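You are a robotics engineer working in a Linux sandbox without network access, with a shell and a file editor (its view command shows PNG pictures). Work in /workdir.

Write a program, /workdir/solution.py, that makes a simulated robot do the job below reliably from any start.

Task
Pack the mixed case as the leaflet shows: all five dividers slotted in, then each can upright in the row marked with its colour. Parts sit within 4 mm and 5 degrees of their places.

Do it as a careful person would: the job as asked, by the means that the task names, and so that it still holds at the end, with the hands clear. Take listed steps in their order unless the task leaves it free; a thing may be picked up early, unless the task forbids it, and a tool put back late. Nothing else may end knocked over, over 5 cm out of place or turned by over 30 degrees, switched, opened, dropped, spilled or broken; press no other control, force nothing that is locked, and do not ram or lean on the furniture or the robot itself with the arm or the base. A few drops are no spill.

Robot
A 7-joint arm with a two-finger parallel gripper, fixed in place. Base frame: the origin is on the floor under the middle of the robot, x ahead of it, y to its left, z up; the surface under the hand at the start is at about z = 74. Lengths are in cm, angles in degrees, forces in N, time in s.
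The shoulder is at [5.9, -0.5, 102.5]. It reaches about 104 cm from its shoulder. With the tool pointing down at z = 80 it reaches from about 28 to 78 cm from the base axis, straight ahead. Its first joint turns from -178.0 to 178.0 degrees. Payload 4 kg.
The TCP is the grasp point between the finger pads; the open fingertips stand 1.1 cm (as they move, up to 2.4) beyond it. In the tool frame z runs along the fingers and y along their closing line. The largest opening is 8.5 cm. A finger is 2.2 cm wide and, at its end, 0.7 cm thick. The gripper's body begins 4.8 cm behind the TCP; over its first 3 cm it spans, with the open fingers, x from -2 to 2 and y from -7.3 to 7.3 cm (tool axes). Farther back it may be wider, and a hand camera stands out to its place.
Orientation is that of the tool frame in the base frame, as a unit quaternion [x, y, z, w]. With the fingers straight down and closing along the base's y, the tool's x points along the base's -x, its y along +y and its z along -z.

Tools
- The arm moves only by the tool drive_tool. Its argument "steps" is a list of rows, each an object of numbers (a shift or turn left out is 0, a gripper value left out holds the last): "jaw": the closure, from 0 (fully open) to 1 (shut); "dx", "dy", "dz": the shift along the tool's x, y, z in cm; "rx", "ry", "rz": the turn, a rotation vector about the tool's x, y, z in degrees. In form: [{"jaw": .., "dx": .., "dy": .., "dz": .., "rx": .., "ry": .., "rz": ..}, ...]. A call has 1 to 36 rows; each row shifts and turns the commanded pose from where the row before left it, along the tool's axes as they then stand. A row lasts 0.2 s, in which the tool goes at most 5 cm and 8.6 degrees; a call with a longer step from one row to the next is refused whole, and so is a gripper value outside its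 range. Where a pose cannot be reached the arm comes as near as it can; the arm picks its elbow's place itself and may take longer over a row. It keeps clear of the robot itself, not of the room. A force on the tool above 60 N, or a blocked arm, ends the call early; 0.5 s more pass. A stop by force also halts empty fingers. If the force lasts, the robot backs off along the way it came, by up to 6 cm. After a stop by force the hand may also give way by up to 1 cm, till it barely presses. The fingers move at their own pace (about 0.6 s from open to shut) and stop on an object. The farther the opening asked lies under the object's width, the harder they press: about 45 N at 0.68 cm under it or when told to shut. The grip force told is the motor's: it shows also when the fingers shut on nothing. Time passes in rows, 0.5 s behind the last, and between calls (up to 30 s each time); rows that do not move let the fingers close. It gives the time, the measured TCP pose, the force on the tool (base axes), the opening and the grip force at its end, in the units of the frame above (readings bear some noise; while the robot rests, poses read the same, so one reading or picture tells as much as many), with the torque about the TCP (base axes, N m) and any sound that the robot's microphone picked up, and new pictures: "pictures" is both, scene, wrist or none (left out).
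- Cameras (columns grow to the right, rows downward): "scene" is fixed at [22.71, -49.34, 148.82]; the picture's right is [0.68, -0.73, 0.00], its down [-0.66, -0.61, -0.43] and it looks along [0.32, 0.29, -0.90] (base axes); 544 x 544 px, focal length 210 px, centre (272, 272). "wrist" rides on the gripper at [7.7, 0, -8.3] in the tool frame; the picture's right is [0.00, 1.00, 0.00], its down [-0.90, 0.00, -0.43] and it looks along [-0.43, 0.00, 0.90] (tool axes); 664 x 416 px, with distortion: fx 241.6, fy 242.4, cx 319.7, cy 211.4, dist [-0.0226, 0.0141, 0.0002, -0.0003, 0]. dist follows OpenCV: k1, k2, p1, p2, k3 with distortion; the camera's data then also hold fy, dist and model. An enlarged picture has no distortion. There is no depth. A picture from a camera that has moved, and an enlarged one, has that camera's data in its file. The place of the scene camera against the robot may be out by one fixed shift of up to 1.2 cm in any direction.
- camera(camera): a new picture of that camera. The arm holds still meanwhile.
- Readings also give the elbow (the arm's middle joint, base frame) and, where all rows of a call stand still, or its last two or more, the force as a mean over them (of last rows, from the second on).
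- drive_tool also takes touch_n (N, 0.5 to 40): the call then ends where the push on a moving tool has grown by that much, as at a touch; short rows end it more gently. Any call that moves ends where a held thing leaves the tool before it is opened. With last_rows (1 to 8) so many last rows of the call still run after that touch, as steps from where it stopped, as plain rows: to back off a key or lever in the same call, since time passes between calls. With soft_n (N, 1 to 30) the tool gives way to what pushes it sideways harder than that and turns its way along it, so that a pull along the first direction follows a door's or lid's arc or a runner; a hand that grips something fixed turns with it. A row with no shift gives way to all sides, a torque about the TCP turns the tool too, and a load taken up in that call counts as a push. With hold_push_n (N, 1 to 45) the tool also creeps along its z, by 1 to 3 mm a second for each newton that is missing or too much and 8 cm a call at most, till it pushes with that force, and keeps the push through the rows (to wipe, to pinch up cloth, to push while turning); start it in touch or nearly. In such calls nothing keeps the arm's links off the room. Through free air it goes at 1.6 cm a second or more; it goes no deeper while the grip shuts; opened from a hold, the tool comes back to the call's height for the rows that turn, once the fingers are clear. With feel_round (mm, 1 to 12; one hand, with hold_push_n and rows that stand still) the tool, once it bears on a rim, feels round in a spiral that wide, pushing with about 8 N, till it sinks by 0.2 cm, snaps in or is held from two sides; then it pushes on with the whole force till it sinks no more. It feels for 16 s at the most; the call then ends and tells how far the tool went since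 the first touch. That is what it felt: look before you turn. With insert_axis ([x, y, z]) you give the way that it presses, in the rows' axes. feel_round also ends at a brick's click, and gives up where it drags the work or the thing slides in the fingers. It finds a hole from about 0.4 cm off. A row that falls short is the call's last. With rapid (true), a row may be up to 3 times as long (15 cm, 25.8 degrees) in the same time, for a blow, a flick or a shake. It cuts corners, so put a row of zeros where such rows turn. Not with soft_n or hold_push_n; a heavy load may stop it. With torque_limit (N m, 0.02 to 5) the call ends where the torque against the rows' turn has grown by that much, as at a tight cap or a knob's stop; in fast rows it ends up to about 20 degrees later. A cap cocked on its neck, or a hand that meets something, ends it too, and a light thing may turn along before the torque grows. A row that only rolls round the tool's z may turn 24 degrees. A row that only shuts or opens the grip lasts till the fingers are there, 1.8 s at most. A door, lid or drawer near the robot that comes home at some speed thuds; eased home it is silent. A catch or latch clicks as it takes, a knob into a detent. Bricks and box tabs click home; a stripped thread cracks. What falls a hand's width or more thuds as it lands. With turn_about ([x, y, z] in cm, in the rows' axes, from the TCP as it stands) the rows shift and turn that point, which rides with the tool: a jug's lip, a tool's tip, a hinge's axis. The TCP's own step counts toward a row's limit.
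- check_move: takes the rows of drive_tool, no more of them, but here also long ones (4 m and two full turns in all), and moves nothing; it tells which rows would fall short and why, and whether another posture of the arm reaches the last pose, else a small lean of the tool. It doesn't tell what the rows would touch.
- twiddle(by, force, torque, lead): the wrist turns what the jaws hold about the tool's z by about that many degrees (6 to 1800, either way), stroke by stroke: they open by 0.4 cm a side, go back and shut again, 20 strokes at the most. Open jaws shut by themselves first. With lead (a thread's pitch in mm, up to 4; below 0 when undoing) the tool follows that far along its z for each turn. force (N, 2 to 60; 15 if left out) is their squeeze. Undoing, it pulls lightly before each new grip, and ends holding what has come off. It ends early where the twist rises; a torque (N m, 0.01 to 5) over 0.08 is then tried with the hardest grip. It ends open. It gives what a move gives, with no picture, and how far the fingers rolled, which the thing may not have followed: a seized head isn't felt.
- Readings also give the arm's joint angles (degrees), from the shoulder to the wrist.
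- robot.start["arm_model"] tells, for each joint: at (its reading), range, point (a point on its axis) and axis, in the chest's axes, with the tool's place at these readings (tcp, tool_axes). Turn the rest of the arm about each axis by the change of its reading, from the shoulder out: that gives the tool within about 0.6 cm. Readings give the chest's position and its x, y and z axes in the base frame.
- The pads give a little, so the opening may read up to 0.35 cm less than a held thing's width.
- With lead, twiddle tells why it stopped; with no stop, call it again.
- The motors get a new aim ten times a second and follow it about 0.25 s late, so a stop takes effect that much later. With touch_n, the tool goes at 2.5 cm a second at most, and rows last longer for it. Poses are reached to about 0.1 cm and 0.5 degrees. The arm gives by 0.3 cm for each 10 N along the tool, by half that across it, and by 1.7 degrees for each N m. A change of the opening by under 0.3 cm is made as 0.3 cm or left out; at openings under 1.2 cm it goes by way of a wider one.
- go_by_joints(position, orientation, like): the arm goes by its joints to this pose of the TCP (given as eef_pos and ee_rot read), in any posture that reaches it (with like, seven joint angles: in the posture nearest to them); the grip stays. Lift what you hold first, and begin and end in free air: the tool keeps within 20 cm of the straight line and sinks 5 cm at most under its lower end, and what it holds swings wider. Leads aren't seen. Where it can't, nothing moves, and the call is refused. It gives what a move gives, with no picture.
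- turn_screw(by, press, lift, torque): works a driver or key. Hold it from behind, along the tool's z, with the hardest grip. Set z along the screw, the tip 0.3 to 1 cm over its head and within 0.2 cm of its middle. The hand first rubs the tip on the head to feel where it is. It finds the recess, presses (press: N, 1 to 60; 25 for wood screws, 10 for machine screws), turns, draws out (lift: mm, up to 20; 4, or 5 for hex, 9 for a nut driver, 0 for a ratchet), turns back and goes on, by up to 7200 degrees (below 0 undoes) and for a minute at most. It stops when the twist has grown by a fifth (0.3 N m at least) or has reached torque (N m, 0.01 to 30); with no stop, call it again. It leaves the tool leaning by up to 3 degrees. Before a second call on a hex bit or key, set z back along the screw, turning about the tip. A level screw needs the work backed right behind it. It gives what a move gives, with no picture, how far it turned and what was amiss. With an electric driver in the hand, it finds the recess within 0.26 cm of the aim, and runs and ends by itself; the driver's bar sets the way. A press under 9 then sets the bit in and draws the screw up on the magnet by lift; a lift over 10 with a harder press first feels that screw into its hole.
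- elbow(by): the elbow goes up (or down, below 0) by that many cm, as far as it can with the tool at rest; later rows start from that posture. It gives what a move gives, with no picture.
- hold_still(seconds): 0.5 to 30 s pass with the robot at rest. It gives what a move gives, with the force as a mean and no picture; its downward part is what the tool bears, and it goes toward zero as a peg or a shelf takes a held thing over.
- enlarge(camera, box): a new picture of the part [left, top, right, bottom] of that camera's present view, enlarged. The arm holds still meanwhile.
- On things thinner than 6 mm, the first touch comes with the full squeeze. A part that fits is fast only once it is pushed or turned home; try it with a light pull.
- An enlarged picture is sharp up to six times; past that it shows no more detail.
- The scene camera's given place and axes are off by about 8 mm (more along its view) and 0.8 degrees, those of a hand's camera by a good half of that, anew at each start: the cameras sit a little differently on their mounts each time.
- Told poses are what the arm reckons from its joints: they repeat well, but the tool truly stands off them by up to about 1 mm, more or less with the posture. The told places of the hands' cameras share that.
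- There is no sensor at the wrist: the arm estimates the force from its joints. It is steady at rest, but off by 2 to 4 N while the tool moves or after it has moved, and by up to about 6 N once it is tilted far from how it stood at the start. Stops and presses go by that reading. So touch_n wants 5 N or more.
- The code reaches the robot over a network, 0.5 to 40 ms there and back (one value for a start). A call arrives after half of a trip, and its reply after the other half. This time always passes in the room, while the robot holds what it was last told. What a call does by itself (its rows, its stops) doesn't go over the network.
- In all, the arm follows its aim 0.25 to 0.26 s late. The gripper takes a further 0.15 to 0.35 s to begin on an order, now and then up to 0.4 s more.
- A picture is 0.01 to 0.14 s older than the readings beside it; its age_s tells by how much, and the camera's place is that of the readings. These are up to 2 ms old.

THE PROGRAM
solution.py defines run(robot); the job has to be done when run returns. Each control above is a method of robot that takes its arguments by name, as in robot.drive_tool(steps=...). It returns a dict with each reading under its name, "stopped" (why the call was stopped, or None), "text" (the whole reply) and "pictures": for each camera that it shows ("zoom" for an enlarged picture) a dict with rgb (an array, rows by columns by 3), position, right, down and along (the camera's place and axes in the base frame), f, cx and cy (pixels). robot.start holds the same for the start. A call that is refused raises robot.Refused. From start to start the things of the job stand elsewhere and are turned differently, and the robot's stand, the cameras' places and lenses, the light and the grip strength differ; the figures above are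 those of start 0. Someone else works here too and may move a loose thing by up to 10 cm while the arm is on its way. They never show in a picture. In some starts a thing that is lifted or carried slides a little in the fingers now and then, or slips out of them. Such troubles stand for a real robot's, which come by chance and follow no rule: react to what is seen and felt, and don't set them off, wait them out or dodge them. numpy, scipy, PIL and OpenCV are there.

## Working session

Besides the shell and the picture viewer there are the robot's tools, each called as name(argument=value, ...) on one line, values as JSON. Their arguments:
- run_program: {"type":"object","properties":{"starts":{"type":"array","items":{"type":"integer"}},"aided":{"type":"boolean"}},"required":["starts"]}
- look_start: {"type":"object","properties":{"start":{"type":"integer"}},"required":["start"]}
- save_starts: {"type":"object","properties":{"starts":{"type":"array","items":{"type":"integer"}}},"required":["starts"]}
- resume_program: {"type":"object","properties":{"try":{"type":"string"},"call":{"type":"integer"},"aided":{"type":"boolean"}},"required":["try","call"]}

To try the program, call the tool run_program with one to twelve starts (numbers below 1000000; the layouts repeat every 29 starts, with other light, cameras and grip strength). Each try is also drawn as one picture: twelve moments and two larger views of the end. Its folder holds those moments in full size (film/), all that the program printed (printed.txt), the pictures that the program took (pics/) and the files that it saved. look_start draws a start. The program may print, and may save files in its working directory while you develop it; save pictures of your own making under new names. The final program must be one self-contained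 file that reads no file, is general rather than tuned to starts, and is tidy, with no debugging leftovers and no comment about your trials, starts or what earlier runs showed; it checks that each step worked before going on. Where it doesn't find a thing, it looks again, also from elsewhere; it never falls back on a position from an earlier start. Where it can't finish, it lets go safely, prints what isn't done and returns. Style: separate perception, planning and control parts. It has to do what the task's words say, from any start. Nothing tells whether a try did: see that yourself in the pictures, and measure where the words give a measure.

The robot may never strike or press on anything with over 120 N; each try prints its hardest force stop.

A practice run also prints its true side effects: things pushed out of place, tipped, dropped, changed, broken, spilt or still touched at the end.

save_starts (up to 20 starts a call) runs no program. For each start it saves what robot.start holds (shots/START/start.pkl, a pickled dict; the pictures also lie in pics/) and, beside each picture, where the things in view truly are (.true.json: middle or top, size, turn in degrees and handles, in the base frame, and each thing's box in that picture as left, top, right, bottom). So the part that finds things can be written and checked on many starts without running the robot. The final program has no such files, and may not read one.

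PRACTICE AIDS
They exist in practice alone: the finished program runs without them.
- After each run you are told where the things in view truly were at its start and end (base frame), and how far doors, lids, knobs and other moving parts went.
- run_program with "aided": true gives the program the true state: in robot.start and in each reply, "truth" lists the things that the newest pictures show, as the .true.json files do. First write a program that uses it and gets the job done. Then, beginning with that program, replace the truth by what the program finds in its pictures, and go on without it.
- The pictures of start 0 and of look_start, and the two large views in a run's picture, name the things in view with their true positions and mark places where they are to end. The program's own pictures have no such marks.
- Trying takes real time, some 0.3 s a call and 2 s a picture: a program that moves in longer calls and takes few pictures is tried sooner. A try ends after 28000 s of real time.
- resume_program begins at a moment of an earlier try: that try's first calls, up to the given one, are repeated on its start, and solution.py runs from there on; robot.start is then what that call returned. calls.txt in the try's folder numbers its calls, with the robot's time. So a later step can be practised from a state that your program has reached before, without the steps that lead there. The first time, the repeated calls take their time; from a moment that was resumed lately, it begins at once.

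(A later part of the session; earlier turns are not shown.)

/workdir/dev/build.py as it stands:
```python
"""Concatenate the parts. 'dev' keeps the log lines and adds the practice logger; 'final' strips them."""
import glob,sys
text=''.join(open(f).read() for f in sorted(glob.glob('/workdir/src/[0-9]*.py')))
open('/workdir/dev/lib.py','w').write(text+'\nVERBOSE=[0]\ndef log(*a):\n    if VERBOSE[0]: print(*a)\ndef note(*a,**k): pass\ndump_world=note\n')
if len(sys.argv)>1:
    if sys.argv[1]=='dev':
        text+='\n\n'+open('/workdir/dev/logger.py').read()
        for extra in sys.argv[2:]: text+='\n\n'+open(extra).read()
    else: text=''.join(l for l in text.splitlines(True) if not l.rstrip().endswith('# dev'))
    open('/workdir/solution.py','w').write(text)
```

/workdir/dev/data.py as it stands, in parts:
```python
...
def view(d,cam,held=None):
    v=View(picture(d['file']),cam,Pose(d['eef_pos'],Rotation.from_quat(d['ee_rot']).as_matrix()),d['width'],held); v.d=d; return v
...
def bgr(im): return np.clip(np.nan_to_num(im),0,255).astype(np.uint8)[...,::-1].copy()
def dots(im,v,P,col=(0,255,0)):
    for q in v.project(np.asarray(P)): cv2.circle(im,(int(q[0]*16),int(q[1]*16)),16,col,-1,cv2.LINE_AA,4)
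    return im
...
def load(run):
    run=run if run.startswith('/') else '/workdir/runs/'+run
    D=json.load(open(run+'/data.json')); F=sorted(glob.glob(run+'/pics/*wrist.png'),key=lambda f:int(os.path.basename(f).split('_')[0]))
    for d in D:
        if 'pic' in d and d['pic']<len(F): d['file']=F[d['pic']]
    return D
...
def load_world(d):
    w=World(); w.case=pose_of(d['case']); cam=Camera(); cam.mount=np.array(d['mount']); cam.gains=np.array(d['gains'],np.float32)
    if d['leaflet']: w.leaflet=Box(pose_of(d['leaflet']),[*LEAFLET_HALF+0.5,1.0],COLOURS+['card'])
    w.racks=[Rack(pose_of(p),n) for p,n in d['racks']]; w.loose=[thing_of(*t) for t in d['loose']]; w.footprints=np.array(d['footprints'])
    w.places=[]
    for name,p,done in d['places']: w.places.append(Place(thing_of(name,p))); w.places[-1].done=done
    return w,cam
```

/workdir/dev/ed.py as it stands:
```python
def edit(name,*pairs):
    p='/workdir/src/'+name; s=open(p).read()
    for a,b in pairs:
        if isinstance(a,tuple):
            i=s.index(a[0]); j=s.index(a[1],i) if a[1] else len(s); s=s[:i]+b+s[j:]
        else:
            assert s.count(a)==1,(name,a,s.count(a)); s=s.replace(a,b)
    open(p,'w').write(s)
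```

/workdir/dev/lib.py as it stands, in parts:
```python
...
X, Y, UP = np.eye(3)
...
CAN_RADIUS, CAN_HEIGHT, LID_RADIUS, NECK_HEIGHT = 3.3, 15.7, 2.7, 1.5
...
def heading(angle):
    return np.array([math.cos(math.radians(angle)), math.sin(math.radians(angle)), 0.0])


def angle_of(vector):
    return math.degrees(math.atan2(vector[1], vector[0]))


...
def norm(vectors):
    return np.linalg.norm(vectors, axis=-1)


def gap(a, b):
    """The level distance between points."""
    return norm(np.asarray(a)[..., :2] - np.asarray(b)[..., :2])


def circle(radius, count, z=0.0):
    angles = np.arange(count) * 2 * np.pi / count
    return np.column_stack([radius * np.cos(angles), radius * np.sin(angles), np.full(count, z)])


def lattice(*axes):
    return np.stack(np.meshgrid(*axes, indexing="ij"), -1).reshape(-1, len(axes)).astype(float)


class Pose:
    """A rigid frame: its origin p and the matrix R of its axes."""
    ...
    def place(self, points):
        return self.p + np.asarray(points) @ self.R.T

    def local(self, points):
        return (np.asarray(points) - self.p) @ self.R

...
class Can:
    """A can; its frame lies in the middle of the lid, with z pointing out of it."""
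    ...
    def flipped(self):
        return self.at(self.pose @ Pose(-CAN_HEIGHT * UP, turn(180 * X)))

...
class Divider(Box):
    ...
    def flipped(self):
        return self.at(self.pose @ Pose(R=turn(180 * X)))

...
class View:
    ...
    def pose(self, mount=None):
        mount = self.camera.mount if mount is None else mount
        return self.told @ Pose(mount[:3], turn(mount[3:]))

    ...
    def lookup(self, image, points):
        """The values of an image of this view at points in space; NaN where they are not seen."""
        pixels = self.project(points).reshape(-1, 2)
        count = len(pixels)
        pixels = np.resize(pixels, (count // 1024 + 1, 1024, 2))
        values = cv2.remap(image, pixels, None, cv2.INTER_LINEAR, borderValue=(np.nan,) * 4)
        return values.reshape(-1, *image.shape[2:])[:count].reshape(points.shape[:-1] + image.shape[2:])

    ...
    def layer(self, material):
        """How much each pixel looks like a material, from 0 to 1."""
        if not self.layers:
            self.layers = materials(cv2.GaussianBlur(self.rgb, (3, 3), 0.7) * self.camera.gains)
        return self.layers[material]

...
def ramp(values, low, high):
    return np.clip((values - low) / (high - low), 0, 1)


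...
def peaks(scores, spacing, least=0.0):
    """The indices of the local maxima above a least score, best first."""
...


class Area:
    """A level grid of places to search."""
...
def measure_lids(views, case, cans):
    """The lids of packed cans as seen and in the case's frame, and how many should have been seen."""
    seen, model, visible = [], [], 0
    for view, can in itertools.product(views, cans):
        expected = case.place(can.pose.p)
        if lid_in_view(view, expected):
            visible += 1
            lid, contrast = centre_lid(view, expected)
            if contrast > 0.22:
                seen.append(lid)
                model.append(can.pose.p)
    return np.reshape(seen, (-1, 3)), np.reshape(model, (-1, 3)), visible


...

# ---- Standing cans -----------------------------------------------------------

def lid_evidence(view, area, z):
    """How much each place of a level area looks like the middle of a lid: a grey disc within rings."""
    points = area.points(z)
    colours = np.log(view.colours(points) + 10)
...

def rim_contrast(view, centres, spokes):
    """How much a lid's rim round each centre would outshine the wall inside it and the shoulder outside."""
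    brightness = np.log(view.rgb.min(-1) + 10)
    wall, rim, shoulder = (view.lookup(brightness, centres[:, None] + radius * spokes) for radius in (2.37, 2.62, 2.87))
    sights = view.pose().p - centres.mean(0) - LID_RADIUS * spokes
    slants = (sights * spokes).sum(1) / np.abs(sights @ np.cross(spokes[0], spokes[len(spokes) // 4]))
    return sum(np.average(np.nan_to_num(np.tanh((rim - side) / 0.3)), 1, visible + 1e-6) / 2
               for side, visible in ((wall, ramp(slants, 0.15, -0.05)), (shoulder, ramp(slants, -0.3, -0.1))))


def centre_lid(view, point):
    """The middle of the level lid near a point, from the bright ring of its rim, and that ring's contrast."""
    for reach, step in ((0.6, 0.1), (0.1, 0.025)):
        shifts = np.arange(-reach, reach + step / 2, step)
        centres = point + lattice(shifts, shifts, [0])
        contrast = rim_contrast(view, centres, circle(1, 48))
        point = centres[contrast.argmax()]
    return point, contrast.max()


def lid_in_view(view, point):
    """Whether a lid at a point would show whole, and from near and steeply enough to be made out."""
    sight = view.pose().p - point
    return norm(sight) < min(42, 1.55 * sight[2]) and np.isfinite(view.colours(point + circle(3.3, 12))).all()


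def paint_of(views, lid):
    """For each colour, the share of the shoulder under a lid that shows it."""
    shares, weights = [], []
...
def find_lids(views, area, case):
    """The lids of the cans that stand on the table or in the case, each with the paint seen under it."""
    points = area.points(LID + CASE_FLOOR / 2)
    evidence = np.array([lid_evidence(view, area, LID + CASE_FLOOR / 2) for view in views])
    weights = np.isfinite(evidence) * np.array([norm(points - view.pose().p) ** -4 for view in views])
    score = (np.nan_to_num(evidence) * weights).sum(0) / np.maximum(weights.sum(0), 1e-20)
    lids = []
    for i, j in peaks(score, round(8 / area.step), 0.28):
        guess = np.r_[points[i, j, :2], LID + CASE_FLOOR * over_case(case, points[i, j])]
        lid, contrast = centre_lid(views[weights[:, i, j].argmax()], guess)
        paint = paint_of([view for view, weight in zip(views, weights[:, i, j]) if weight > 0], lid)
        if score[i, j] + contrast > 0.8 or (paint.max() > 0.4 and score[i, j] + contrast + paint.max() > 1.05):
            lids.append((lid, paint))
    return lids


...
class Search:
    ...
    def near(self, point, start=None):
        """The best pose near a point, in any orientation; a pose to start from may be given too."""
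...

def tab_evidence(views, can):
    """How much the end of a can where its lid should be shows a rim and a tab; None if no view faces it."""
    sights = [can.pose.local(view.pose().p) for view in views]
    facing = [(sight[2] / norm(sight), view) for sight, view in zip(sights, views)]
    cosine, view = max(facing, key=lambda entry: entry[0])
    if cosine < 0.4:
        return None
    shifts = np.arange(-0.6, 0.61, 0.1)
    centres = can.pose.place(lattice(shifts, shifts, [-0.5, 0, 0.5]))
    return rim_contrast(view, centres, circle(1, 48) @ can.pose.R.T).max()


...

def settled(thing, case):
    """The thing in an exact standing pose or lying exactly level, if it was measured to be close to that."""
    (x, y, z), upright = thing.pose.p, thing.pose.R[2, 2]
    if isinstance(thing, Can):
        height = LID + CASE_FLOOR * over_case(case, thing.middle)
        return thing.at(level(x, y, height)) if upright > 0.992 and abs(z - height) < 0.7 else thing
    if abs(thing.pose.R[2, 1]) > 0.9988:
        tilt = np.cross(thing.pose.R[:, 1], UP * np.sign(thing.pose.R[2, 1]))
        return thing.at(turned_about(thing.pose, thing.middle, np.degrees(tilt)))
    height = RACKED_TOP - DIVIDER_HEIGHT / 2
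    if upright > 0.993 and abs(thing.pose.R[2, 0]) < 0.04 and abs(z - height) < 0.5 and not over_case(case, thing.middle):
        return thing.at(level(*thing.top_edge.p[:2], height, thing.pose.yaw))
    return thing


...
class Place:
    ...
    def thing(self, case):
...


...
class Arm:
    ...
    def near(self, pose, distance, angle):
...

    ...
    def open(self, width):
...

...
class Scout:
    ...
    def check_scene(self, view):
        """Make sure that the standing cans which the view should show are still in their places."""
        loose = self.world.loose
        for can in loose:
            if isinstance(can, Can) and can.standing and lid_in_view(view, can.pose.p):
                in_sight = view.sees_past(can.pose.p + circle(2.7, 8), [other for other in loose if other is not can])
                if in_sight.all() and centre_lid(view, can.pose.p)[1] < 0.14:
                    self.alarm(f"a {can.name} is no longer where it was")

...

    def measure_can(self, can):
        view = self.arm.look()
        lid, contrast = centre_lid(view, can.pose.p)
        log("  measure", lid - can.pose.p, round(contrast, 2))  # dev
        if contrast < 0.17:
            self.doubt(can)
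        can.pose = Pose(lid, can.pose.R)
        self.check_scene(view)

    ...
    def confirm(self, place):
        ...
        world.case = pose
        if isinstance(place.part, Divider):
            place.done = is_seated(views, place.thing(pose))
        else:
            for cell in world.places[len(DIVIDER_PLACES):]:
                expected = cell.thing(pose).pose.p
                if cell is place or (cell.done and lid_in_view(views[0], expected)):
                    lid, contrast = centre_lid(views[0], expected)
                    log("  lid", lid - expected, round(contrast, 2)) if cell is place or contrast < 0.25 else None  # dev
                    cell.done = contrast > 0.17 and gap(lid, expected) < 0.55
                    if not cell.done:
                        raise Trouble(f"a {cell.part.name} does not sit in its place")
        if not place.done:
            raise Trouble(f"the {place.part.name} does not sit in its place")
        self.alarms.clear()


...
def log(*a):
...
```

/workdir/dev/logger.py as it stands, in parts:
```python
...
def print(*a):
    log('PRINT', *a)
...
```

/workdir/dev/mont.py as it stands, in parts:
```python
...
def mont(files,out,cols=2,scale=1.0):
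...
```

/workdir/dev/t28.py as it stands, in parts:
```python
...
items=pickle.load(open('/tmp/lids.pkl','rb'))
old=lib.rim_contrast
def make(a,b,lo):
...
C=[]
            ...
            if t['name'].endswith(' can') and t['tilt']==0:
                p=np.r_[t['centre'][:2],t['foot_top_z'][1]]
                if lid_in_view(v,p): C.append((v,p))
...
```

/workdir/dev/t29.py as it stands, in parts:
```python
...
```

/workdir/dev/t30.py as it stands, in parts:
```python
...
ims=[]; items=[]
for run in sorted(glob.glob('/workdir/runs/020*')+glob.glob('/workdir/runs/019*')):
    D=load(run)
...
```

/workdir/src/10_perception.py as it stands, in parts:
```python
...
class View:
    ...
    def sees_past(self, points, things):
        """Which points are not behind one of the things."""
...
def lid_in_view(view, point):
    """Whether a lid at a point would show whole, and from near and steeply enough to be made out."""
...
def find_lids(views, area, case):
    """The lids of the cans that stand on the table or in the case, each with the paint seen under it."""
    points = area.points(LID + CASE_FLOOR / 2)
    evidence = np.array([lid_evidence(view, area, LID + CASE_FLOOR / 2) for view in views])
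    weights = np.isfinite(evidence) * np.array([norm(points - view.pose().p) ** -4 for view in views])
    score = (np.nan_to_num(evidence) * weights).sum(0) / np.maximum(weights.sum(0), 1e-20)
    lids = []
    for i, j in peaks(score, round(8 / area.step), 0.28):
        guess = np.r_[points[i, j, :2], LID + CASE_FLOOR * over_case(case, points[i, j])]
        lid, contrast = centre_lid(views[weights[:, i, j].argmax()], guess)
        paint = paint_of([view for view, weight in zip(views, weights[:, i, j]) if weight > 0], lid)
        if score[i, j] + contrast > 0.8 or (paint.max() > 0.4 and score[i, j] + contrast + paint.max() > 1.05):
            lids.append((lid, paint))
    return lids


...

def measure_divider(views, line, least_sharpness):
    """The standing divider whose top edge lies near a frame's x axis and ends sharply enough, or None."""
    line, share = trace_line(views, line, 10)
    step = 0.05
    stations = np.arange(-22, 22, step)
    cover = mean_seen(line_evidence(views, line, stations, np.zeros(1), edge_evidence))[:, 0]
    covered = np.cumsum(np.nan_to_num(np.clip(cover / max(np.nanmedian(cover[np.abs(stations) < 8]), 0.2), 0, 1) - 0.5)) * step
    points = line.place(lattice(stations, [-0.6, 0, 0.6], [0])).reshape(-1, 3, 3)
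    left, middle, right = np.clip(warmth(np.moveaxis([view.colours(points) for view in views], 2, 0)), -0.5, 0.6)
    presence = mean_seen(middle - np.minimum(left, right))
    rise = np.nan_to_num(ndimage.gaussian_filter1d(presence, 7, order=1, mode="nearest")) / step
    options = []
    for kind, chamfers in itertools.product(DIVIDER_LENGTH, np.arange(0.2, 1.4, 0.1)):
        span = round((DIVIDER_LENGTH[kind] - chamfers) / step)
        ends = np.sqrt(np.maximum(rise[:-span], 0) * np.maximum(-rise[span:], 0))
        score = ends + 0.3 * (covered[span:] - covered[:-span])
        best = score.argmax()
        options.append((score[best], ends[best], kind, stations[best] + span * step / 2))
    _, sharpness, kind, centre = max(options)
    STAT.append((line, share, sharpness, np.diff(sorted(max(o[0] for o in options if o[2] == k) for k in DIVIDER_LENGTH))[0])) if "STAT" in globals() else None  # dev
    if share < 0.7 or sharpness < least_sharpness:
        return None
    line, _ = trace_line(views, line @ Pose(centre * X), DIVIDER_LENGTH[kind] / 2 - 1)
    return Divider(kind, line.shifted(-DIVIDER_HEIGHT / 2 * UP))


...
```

View /tmp/m.png

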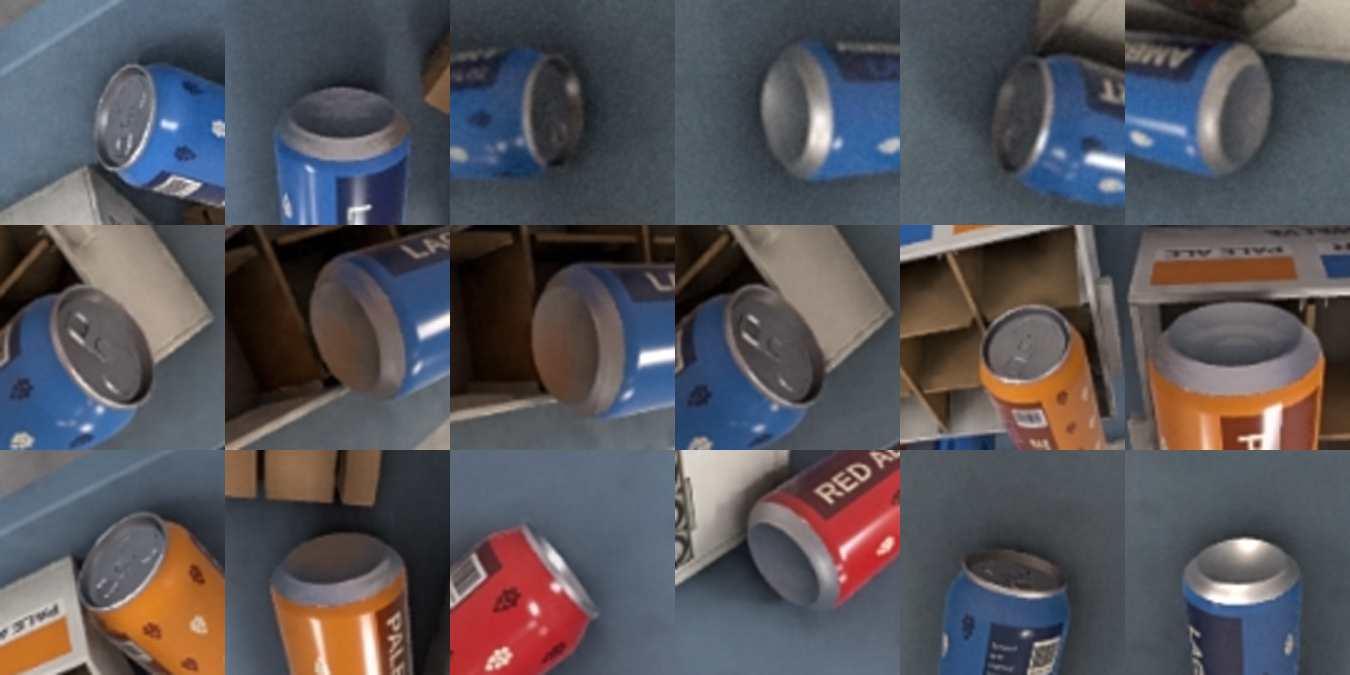

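```bash
cd /workdir; cat > dev/t31.py <<'EOF'
from data import *
items=pickle.load(open('/tmp/ends.pkl','rb'))
def taper(V,can,rings):
    """best paint outline agreement for the asymmetric shape, over small shifts"""
    shifts=lattice(*[np.arange(-0.3,0.31,0.15)]*2,np.arange(-0.75,0.76,0.15)); tot=0
    for v in V:
        eye=can.pose.local(v.pose().p); a=angle_of(eye)
        P=np.array([[ (r+b*br)*heading(a+s)-(d+b*bd)*UP for r,d,br,bd,S in rings for s in S] for b in (-0.2,0.2)])
        im=np.max([v.layer(m) for m in can.materials],0)
        inner,outer=np.nan_to_num(v.lookup(im,can.pose.place(P[:,None]+shifts[:,None]))).mean(-1); tot=tot+inner-outer
    return tot.max()/len(V)
ARC=np.linspace(-70,70,8)
R1=[(2.75,0.25,0,-1,ARC),(3.3,14.85,0,1,ARC),(3.0,0.7,1,0,(-90,90)*2),(3.3,14.2,1,0,(-90,90)*2)]
def ridge(V,can):
    best=[]
    for v in V:
        s=can.pose.local(v.pose().p)
        if s[2]/norm(s)<0.3: continue
        B=np.log(v.rgb.min(-1)+10); sh=np.arange(-0.6,0.61,0.1); C=can.pose.place(lattice(sh,sh,[-0.5,0,0.5])); S=circle(1,48)@can.pose.R.T
        a,b,c=(v.lookup(B,C[:,None]+r*S) for r in (2.3,2.62,2.95))
        best.append(np.nan_to_num(np.tanh(np.minimum(b-a,b-c)/0.2)).mean(1).max())
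    return max(best,default=np.nan)
for run,n,E,cam,c in items:
    V=[view(e,cam) for e in E]
    print(run[-7:],n,c.colour,'taper %.2f'%(taper(V,c,R1)-taper(V,c.flipped(),R1)),'ridge %.2f %.2f'%(ridge(V,c),ridge(V,c.flipped())))
EOF
python3 dev/t31.py | paste - - -
```

```text
_start1 285 blue taper 0.10 ridge 0.72 nan	_start1 293 blue taper 0.04 ridge 0.50 nan	start11 376 blue taper 0.07 ridge 0.53 -0.05
start11 410 blue taper 0.06 ridge 0.34 -0.04	start11 444 blue taper 0.10 ridge 0.52 -0.03	start11 478 blue taper 0.08 ridge 0.26 -0.02
start11 512 blue taper 0.09 ridge 0.37 -0.02	start11 546 blue taper 0.08 ridge 0.37 0.02	start11 580 blue taper 0.10 ridge 0.57 -0.05
start11 614 blue taper 0.07 ridge 0.25 -0.01	start11 648 blue taper 0.05 ridge 0.29 -0.01	start11 682 blue taper 0.10 ridge 0.30 -0.01
start11 716 blue taper 0.07 ridge 0.57 -0.03	start11 750 blue taper 0.10 ridge 0.56 -0.00	start11 784 blue taper 0.07 ridge 0.49 -0.01
start11 818 blue taper 0.07 ridge 0.57 -0.02	start12 410 blue taper 0.18 ridge nan -0.03	start12 418 blue taper 0.17 ridge nan -0.02
start12 460 blue taper 0.18 ridge nan -0.02	start12 468 blue taper 0.18 ridge nan -0.04	start12 489 blue taper 0.13 ridge 0.22 -0.07
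start12 674 blue taper 0.18 ridge 0.30 0.08	start12 682 blue taper 0.18 ridge 0.28 0.07	start12 746 blue taper 0.19 ridge 0.28 0.05
start12 754 blue taper 0.20 ridge 0.31 0.07	start12 818 blue taper 0.17 ridge 0.28 0.10	start12 826 blue taper 0.17 ridge 0.29 0.02
start14 336 blue taper 0.11 ridge 0.17 -0.00	start14 344 blue taper 0.14 ridge 0.12 0.03	start14 382 blue taper 0.12 ridge 0.08 0.00
start14 390 blue taper 0.17 ridge 0.11 -0.01	start14 428 blue taper 0.12 ridge 0.09 -0.02	start14 436 blue taper -0.03 ridge -0.03 0.16
start14 474 blue taper 0.13 ridge 0.18 0.04	start14 482 blue taper 0.13 ridge 0.08 -0.02	start14 520 blue taper 0.12 ridge 0.04 0.02
start14 528 blue taper 0.14 ridge 0.20 -0.01	start14 566 blue taper 0.15 ridge 0.24 0.03	start14 574 blue taper 0.14 ridge 0.16 -0.03
start14 612 blue taper 0.15 ridge 0.11 -0.00	start14 620 blue taper 0.12 ridge 0.15 -0.00	start14 658 blue taper 0.15 ridge 0.27 0.07
start14 666 blue taper 0.10 ridge 0.14 -0.02	start14 704 blue taper 0.10 ridge 0.36 0.04	start14 712 blue taper 0.12 ridge 0.19 0.03
start14 750 blue taper 0.10 ridge 0.12 0.02	start14 758 blue taper 0.11 ridge 0.30 -0.01	_start2 246 orange taper 0.05 ridge 0.80 nan
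_start2 254 orange taper 0.10 ridge 0.82 nan	_start2 310 orange taper -0.04 ridge 0.52 0.02	_start2 319 orange taper 0.04 ridge 0.85 0.04
_start2 401 orange taper -0.04 ridge 0.18 -0.03	_start2 480 orange taper 0.00 ridge 0.13 -0.03	_start2 538 orange taper 0.00 ridge 0.17 -0.02
_start2 630 orange taper 0.03 ridge 0.41 -0.04	_start2 667 orange taper 0.00 ridge 0.27 -0.00	_start2 709 orange taper -0.02 ridge 0.33 -0.03
_start2 717 red taper 0.06 ridge nan 0.11	_start2 725 red taper 0.06 ridge nan 0.06	_start2 767 orange taper -0.05 ridge 0.22 -0.02
_start2 775 red taper 0.13 ridge 0.72 nan	_start2 783 red taper 0.09 ridge nan 0.12	_start2 791 red taper 0.06 ridge 0.68 nan
start34 290 blue taper 0.23 ridge 0.17 -0.01		
```

```bash
cd /workdir; python3 - <<'EOF'
import sys; sys.path.insert(0,'dev')
from ed import edit
edit('10_perception.py',
(('def rim_contrast(view, centres, spokes):','def centre_lid'),'''def rim_steps(view, centres, spokes):
    """How much brighter a lid's rim round each centre would be than its inside and its outside, along each spoke."""
    brightness = np.log(view.rgb.min(-1) + 10)
    inside, rim, outside = (view.lookup(brightness, centres[:, None] + radius * spokes) for radius in (2.35, 2.62, 2.9))
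    return np.nan_to_num(np.tanh(np.array([rim - inside, rim - outside]) / 0.3))


'''),
(('def centre_lid(view, point):','def lid_in_view'),'''def centre_lid(view, point):
    """The middle of the level lid near a point, from the bright ring of its rim, and that ring's contrast.

    The rim is compared only with what belongs to the can: the lid's wall on the far side, the shoulder on the near.
    """
    spokes = circle(1, 48)
    sights = view.pose().p - point - LID_RADIUS * spokes
    slants = (sights * spokes).sum(1) / sights[:, 2]
    weights = np.array([ramp(slants, 0.15, -0.05), ramp(slants, -0.3, -0.1)]) + 1e-6
    for reach, step in ((0.6, 0.1), (0.1, 0.025)):
        shifts = np.arange(-reach, reach + step / 2, step)
        centres = point + lattice(shifts, shifts, [0])
        contrast = np.einsum("ics,is->c", rim_steps(view, centres, spokes), weights / weights.sum(1, keepdims=True)) / 2
        point = centres[contrast.argmax()]
    return point, contrast.max()


'''),
(('def tab_evidence(views, can):','def settled'),'''def rim_evidence(views, can):
    """How much a can shows a thin bright rim at the end where its lid should be; middling if no view faces it."""
    shifts = np.arange(-0.6, 0.61, 0.1)
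    centres, spokes = can.pose.place(lattice(shifts, shifts, [-0.5, 0, 0.5])), circle(1, 48) @ can.pose.R.T
    sights = [(view, can.pose.local(view.pose().p)) for view in views]
    return max((rim_steps(view, centres, spokes).min(0).mean(1).max()
                for view, sight in sights if sight[2] > 0.3 * norm(sight)), default=0.1)


def right_way_up(views, thing):
    """The thing or its flipped twin, whichever the notches or the lid bear out."""
    evidence = notch_evidence if isinstance(thing, Divider) else rim_evidence
    log("  ends", [round(float(evidence(views, twin)), 2) for twin in (thing, thing.flipped())])  # dev
    return max(thing, thing.flipped(), key=lambda twin: evidence(views, twin))


'''),
('            if contrast > 0.22:','            if contrast > LID_CONTRAST:'),
('''# ---- Standing cans -----------------------------------------------------------
''','''# ---- Standing cans -----------------------------------------------------------

LID_CONTRAST = 0.5

'''),
('''        if score[i, j] + contrast > 0.8 or''','''        STAT.append((lid, score[i, j], contrast, paint.max())) if "STAT" in globals() else None  # dev
        if score[i, j] + contrast > 0.8 or'''))
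edit('40_job.py',('[1] < 0.14:','[1] < LID_CONTRAST:'),('if contrast < 0.17:','if contrast < LID_CONTRAST:'),('contrast > 0.17 and','contrast > LID_CONTRAST and'),('contrast < 0.25 else','contrast < 0.7 else'))
EOF
sed -i 's/^old=lib.rim_contrast/old=None/' dev/t28.py; python3 dev/t28.py; sed -i 's/tab_evidence/rim_evidence/g' dev/t29.py; python3 dev/t29.py | awk '{print $1,$2,$6,$7}' | paste - - - - -
cat > dev/t32.py <<'EOF'
"""find_lids on the recorded surveys: numbers of true and false peaks."""
from data import *
import lib
out=[]
for run in sorted(sum([glob.glob('/workdir/runs/'+a) for a in sys.argv[1:]],[])):
    D=load(run); idx=[i for i,d in enumerate(D) if d.get('note')=='survey']
    for i in idx[:3]:
        w,cam=load_world(D[i]); E=[]
        for e in D[:i][::-1]:
            if e.get('note') in ('pick','survey'): break
            if 'file' in e and 'survey' in e['by'] and 'find_missing' not in e['by']: E.append(e)
        E=E[::-1]; V=[view(e,cam) for e in E]; lib.STAT=[]
        find_lids(V, Area((18, -88), (98, 72), 0.2), w.case)
        T=[t for e in E for t in e['truth'] if t['name'].endswith(' can') and t['tilt']<3]
        known=[t.pose.p for t in w.loose if isinstance(t,Can) and t.standing]+[p.thing(w.case).pose.p for p in w.places[5:] if p.done]
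        for lid,s,c,p in lib.STAT:
            true=any(gap(lid,np.array(t['centre']))<1 for t in T) or any(gap(lid,k)<1 for k in known)
            out.append((true,s,c,p)); 
            if (true and (c<0.6 or s<0.4)) or (not true and (c>0.3 or s>0.4)): print(run[14:],D[i]['n'],true,lid.round(1),'%.2f %.2f %.2f'%(s,c,p),flush=True)
A=np.array(out,float)
for t in (1,0): print(t,(A[:,0]==t).sum(),*[np.percentile(A[A[:,0]==t,k],[0,2,10,50,90,100]).round(2) for k in (1,2,3)],sep='\n  ')
EOF
export OMP_NUM_THREADS=1; python3 dev/t32.py '020*' > /tmp/a.txt & sleep 3; python3 dev/t32.py '019*' > /tmp/b.txt; wait; cat /tmp/a.txt /tmp/b.txt
```

```text
new 
 close [0.88 0.89 0.92 0.98 0.99 1.   1.  ] err [0.01 0.02 0.05 0.12 0.23 0.3  0.31] neg [0.   0.01 0.03 0.1  0.18 0.24 0.35]
 high 196 [0.81 0.85 0.91 0.96 0.99 0.99 1.  ] err [0.   0.02 0.05 0.11 0.23 0.28 0.34] neg [-0.02  0.03  0.07  0.15  0.22  0.3   0.35]
019_start1 285 [0.59, 0.1]	019_start1 293 [0.4, 0.1]	019_start11 376 [0.42, -0.05]	019_start11 410 [0.25, -0.04]	019_start11 444 [0.47, -0.04]
019_start11 478 [0.21, -0.02]	019_start11 512 [0.29, -0.05]	019_start11 546 [0.32, -0.02]	019_start11 580 [0.48, -0.05]	019_start11 614 [0.21, -0.02]
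019_start11 648 [0.24, -0.02]	019_start11 682 [0.28, -0.02]	019_start11 716 [0.45, -0.01]	019_start11 750 [0.49, -0.01]	019_start11 784 [0.42, -0.02]
019_start11 818 [0.48, -0.03]	019_start12 410 [0.1, -0.04]	019_start12 418 [0.1, -0.02]	019_start12 460 [0.1, -0.04]	019_start12 468 [0.1, -0.03]
019_start12 489 [0.13, -0.06]	019_start12 674 [0.2, 0.03]	019_start12 682 [0.19, 0.03]	019_start12 746 [0.18, 0.01]	019_start12 754 [0.2, 0.02]
019_start12 818 [0.19, 0.04]	019_start12 826 [0.17, 0.0]	019_start14 336 [0.16, -0.02]	019_start14 344 [0.08, 0.02]	019_start14 382 [0.07, -0.01]
019_start14 390 [0.08, -0.02]	019_start14 428 [0.03, -0.02]	019_start14 436 [-0.04, 0.14]	019_start14 474 [0.13, -0.01]	019_start14 482 [0.07, -0.03]
019_start14 520 [-0.0, -0.02]	019_start14 528 [0.17, -0.03]	019_start14 566 [0.2, -0.01]	019_start14 574 [0.15, -0.04]	019_start14 612 [0.06, -0.03]
019_start14 620 [0.13, -0.02]	019_start14 658 [0.22, 0.02]	019_start14 666 [0.12, -0.02]	019_start14 704 [0.27, 0.01]	019_start14 712 [0.13, -0.0]
019_start14 750 [0.07, -0.0]	019_start14 758 [0.25, -0.04]	019_start2 246 [0.72, 0.1]	019_start2 254 [0.7, 0.1]	019_start2 310 [0.46, 0.0]
019_start2 319 [0.78, 0.01]	019_start2 401 [0.14, -0.04]	019_start2 480 [0.12, -0.03]	019_start2 538 [0.23, -0.02]	019_start2 630 [0.35, -0.04]
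019_start2 667 [0.29, -0.02]	019_start2 709 [0.29, -0.04]	019_start2 717 [0.1, 0.05]	019_start2 725 [0.1, 0.01]	019_start2 767 [0.18, -0.02]
019_start2 775 [0.66, 0.1]	019_start2 783 [0.1, 0.05]	019_start2 791 [0.63, 0.1]	020_start34 290 [0.1, -0.01]	
020_start29 26 False [90.7 -0.2 89.7] 0.33 0.41 0.08
020_start32 26 True [ 27.7 -43.7  89.7] 0.73 0.60 0.89
020_start32 26 True [26.8 42.9 89.7] 0.71 0.46 0.87
020_start32 26 True [57.7 35.3 89.7] 0.63 0.50 0.90
020_start33 26 True [30.6 37.1 89.7] 0.68 0.50 0.95
020_start33 26 True [ 34.3 -43.3  89.7] 0.65 0.32 0.88
020_start33 26 True [34.  51.8 89.7] 0.64 0.43 0.72
020_start33 26 True [ 33.7 -31.9  89.7] 0.63 0.53 0.94
020_start33 26 True [75.8 41.7 89.7] 0.59 0.46 0.80
020_start33 26 False [94.5 23.4 89.7] 0.46 0.28 0.00
020_start33 26 False [94.6 17.6 89.7] 0.35 0.33 0.00
020_start33 26 False [86.  26.  89.7] 0.29 0.40 0.04
020_start33 429 True [ 34.2 -43.3  89.7] 0.62 0.34 0.79
020_start33 429 False [94.7 23.4 89.7] 0.45 0.29 0.00
020_start33 429 False [94.8 17.6 89.7] 0.34 0.34 0.00
020_start33 429 False [86.1 26.  89.7] 0.31 0.41 0.18
020_start33 455 True [ 34.2 -43.4  89.7] 0.63 0.30 0.70
020_start33 455 False [94.7 23.4 89.7] 0.43 0.29 0.00
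020_start33 455 False [94.8 17.6 89.7] 0.34 0.33 0.00
020_start33 455 False [86.1 26.  89.7] 0.29 0.40 0.13
020_start36 26 True [34.8 46.4 89.7] 0.68 0.48 0.86
020_start36 26 True [ 31.4 -38.   89.7] 0.63 0.50 0.94
020_start36 26 False [88.7  9.9 89.7] 0.39 0.43 0.08
020_start36 429 False [88.8  9.9 89.7] 0.39 0.43 0.25
020_start36 458 False [88.6 10.1 89.7] 0.39 0.45 0.26
020_start42 26 True [ 33.8 -35.9  89.7] 0.66 0.56 0.98
020_start43 257 False [89.9 -8.6 89.7] 0.37 0.32 0.02
020_start43 257 False [82.3 -4.3 89.7] 0.28 0.34 0.19
020_start43 328 False [82.5 -4.2 89.7] 0.29 0.35 0.23
020_start46 372 False [83.8  7.3 89.7] 0.30 0.42 0.14
020_start47 26 False [94.9 18.4 89.7] 0.40 0.38 0.17
1
  239
  [0.53 0.57 0.61 0.7  0.78 0.82]
  [0.3  0.46 0.67 0.88 0.98 1.  ]
  [0.13 0.47 0.72 0.92 0.99 1.  ]
0
  38
  [0.28 0.28 0.29 0.32 0.39 0.46]
  [0.17 0.17 0.19 0.29 0.41 0.45]
  [0.   0.   0.   0.01 0.24 0.39]
019_start1 26 True [34.1 41.  89.7] 0.72 0.60 0.81
019_start1 26 True [ 32.4 -44.9  89.7] 0.72 0.51 0.94
019_start1 26 False [89.6 11.9 89.7] 0.39 0.41 0.15
019_start1 249 True [ 32.5 -44.9  89.7] 0.72 0.52 0.95
019_start1 249 False [89.4 11.8 89.7] 0.39 0.42 0.41
019_start1 249 True [47.2 19.6 89.7] 0.37 0.31 0.75
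019_start1 285 True [ 32.5 -44.9  89.7] 0.73 0.45 0.95
019_start1 285 False [89.4 11.9 89.7] 0.39 0.41 0.39
019_start1 285 False [47.2 19.5 89.7] 0.36 0.30 0.76
019_start10 26 True [ 29.5 -37.   89.7] 0.70 0.56 0.99
019_start10 26 False [88.7  9.3 89.7] 0.42 0.32 0.00
019_start10 26 False [80.7 12.5 89.7] 0.30 0.31 0.03
019_start10 136 True [29.5 47.  89.7] 0.76 0.59 0.03
019_start10 136 False [88.7  9.4 89.7] 0.43 0.33 0.00
019_start10 136 False [80.6 12.6 89.7] 0.28 0.30 0.01
019_start10 206 True [29.6 46.9 89.7] 0.75 0.51 0.04
019_start10 206 True [ 29.5 -37.   89.7] 0.69 0.60 0.99
019_start10 206 False [88.7  9.2 89.7] 0.42 0.34 0.00
019_start10 206 False [80.8 12.6 89.7] 0.30 0.31 0.05
019_start11 26 False [90.5 16.2 89.7] 0.39 0.37 0.19
019_start11 199 False [90.5 16.2 89.7] 0.39 0.36 0.29
019_start11 250 False [90.6 16.3 89.7] 0.37 0.38 0.37
019_start12 26 True [61.4 42.3 89.7] 0.70 0.56 1.00
019_start12 26 True [51.8 29.8 89.7] 0.64 0.59 0.99
019_start12 26 False [91.5 21.5 89.7] 0.40 0.37 0.10
019_start12 182 True [ 44.9 -37.3  89.7] 0.69 0.59 0.98
019_start12 182 True [51.8 29.9 89.7] 0.62 0.56 0.96
019_start12 182 True [39.3 32.  89.7] 0.52 0.57 0.91
019_start12 182 False [91.8 21.6 89.7] 0.38 0.37 0.12
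019_start12 216 False [91.6 21.5 89.7] 0.40 0.39 0.15
019_start13 34 True [ 41.4 -48.2  89.7] 0.76 0.54 0.92
019_start13 34 True [75.9 22.2 89.7] 0.70 0.56 0.99
019_start13 34 True [ 33.7 -35.9  89.7] 0.69 0.30 0.94
019_start13 34 True [62.5 21.6 89.7] 0.67 0.59 1.00
019_start13 34 True [59.5 38.  89.7] 0.63 0.43 0.86
019_start13 104 True [ 41.5 -48.2  89.7] 0.76 0.51 0.93
019_start13 104 True [75.9 22.3 89.7] 0.73 0.56 0.99
019_start13 104 True [62.5 21.7 89.7] 0.67 0.54 1.00
019_start13 104 True [ 33.8 -35.9  89.7] 0.66 0.29 0.94
019_start13 104 True [59.5 38.  89.7] 0.64 0.49 0.84
019_start13 152 True [ 41.6 -48.2  89.7] 0.77 0.54 0.94
019_start13 152 True [ 33.9 -35.9  89.7] 0.70 0.27 0.95
019_start13 152 True [75.8 22.1 89.7] 0.70 0.55 0.98
019_start13 152 True [59.5 38.  89.7] 0.65 0.46 0.87
019_start13 152 True [62.4 21.5 89.7] 0.64 0.56 0.99
019_start14 26 False [90.3 -8.4 89.7] 0.41 0.32 0.01
019_start14 26 False [ 89.9 -14.3  89.7] 0.36 0.32 0.01
019_start14 26 False [82.8 -4.1 89.7] 0.28 0.35 0.11
019_start14 160 False [90.5 -8.5 89.7] 0.40 0.33 0.02
019_start14 160 False [ 90.1 -14.3  89.7] 0.35 0.33 0.01
019_start14 160 False [82.9 -4.  89.7] 0.30 0.37 0.13
019_start14 214 False [90.3 -8.6 89.7] 0.41 0.35 0.02
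019_start14 214 False [ 90.  -14.5  89.7] 0.35 0.32 0.02
019_start14 214 False [82.6 -4.2 89.7] 0.28 0.35 0.14
019_start2 210 True [63.4  9.5 89.7] 0.32 0.19 0.73
019_start6 26 False [90.6 24.8 89.7] 0.33 0.43 0.16
019_start6 160 False [90.6 24.8 89.7] 0.35 0.46 0.21
019_start8 26 False [92.9 10.8 89.7] 0.40 0.40 0.06
019_start8 72 True [62.  36.4 89.7] 0.65 0.57 0.89
019_start8 72 True [ 66.2 -35.4  89.7] 0.61 0.59 0.89
019_start8 72 False [92.9 10.9 89.7] 0.40 0.40 0.06
019_start8 221 True [62.  36.4 89.7] 0.65 0.59 0.88
019_start8 221 False [92.9 10.9 89.7] 0.40 0.41 0.06
1
  347
  [0.32 0.53 0.6  0.69 0.76 0.82]
  [0.19 0.46 0.62 0.8  0.92 0.98]
  [0.   0.73 0.87 0.95 0.99 1.  ]
0
  38
  [0.28 0.28 0.29 0.36 0.41 0.43]
  [0.18 0.19 0.21 0.33 0.41 0.46]
  [0.   0.   0.   0.06 0.32 0.76]
```

```bash
cd /workdir; python3 - <<'EOF'
import sys; sys.path.insert(0,'dev')
from ed import edit
edit('10_perception.py',('if score[i, j] + contrast > 0.8 or (paint.max() > 0.4 and score[i, j] + contrast + paint.max() > 1.05):','if score[i, j] + 0.5 * contrast + 0.25 * paint.max() > 0.85:'))
EOF
cat > dev/t33.py <<'EOF'
from data import *
out=[]; ims=[]
for run in sorted(glob.glob('/workdir/runs/020*')):
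    D=load(run); w,cam=load_world([d for d in D if d.get('note')=='survey'][0])
    for d in [d for d in D if 'file' in d and ('measure_can' in d['by'] or 'measure_divider' in d['by'] or 'survey' in d['by'])]:
        v=view(d,cam); cans=[Can('red',Pose(np.r_[t['centre'][:2],t['foot_top_z'][1]])) for t in d['truth'] if t['name'].endswith(' can') and t['tilt']==0]
        for c in cans:
            p=c.pose.p
            if lid_in_view(v,p) and v.sees_past(p+circle(2.7,8),[o for o in cans if o is not c]).all():
                s=v.pose().p-p; lid,k=centre_lid(v,p); out.append((norm(s),norm(s)/s[2],k,gap(lid,p),centre_lid(v,p+4*heading(len(out)*77))[1]))
                if k<0.55 and len(ims)<18:
                    P=lid+lattice(np.arange(-3.6,3.6,0.035),np.arange(-3.6,3.6,0.035),[0]).reshape(206,206,3)
                    im=bgr(v.lookup(v.rgb,P)); cv2.putText(im,'%.0f %.2f %.2f %.2f'%out[-1][:4],(2,12),0,0.45,(0,255,0),1); ims.append(im)
A=np.array(out)
for lo,hi in ((0,25),(25,32),(32,37),(37,42)):
  for a,b in ((1,1.15),(1.15,1.35),(1.35,1.6)):
    m=(A[:,0]>=lo)&(A[:,0]<hi)&(A[:,1]>=a)&(A[:,1]<b)
    if m.any(): print(lo,a,m.sum(),np.percentile(A[m,2],[0,2,10,50]).round(2),np.percentile(A[m,4],[50,90,100]).round(2))
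mont(ims,'/tmp/m.png',6)
EOF
rm -f /tmp/m.png; python3 dev/t33.py
```

```text
0 1 111 [0.88 0.9  0.93 0.98] [0.09 0.17 0.29]
0 1.15 70 [0.85 0.88 0.9  0.97] [0.13 0.2  0.28]
0 1.35 9 [0.81 0.81 0.81 0.9 ] [0.2  0.28 0.33]
25 1 296 [0.83 0.87 0.9  0.96] [0.13 0.22 0.37]
25 1.15 36 [0.85 0.87 0.88 0.92] [0.12 0.22 0.26]
25 1.35 38 [0.73 0.74 0.76 0.82] [0.15 0.27 0.35]
32 1.15 35 [0.76 0.77 0.78 0.9 ] [0.14 0.22 0.25]
32 1.35 16 [0.72 0.74 0.82 0.91] [0.11 0.24 0.25]
37 1 148 [0.27 0.34 0.57 0.81] [0.07 0.17 0.23]
37 1.35 18 [0.41 0.44 0.7  0.84] [0.11 0.15 0.23]
```

View /tmp/m.png

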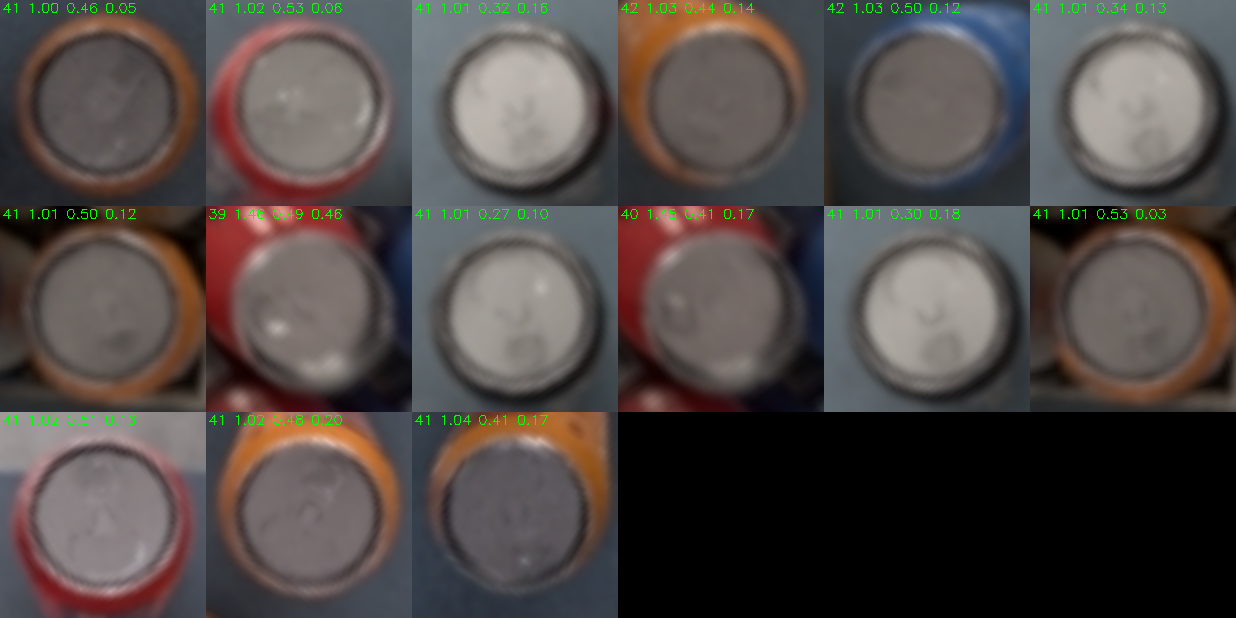

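```bash
cd /workdir; cat > dev/t34.py <<'EOF'
"""Things that turn up at a new place although the hand was never there."""
import sys,glob,json,numpy as np
for run in sorted(sum([glob.glob(f'/workdir/runs/{a}*') for a in sys.argv[1:]],[])):
    try: D=json.load(open(run+'/data.json'))
    except Exception: continue
    seen=[]; rel=[]; out=[]; nsur=0
    for d in D:
        if d.get('note')=='survey': nsur+=1
        if 'by' in d and ('release' in d['by'] or 'check_hold' in d['by']): rel.append(np.array(d['eef_pos']))
        for t in d.get('truth') or []:
            c=np.array(t['centre'])
            if t['foot_top_z'][0]>75 or ('by' in d and 'check_case' in d['by']): continue
            same=[s for s in seen if s[0]==t['name'] and np.linalg.norm(s[1]-c)<0.8]
            if same: same[0][1][:]=c; continue
            first=sum(s[0]==t['name'] for s in seen)<(1 if 'case' in t['name'] else 2 if 'long' in t['name'] else 3) and t['foot_top_z'][0]!=74.4
            seen.append((t['name'],c))
            if not first and t['foot_top_z'][0]!=74.4 and not any(np.linalg.norm((r-c)[:2])<3 for r in rel): out.append((d['n'],t['name'],t['centre'],t['tilt']))
    print(run[14:],*out[:5])
EOF
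python3 dev/t34.py 020 018 017
```

```text
017_start1
018_start4 (178, 'pale ale can', [47.5, 49.3, 81.8], 0)
018_start5
020_start29
020_start32
020_start33
020_start34 (260, 'lager can', [59.8, 35.6, 77.3], 90)
020_start36
020_start42
020_start43
020_start44
020_start46
020_start47
```

```bash
cd /workdir; rm -f /tmp/m.png; python3 - <<'EOF'
import sys; sys.path.insert(0,'dev')
from data import *
D=load('020_start36'); w,cam=load_world([d for d in D if d.get('note')=='survey'][0]); ims=[]
E=[d for d in D if 'file' in d and 355<d['n']<430]
for d in E[1:6:2]+E[-4:-1]:
    v=view(d,cam); im=bgr(v.unmasked)
    for z in (20,50,74,90,102):
        dots(im,v,[p for p in circle(10,40,z) if v.pose().local(p)[2]>1],(0,255,0) if z!=74 else (0,0,255))
    ims.append(im)
mont(ims,'/tmp/m.png',2)
EOF
```

```text
(no output)
```

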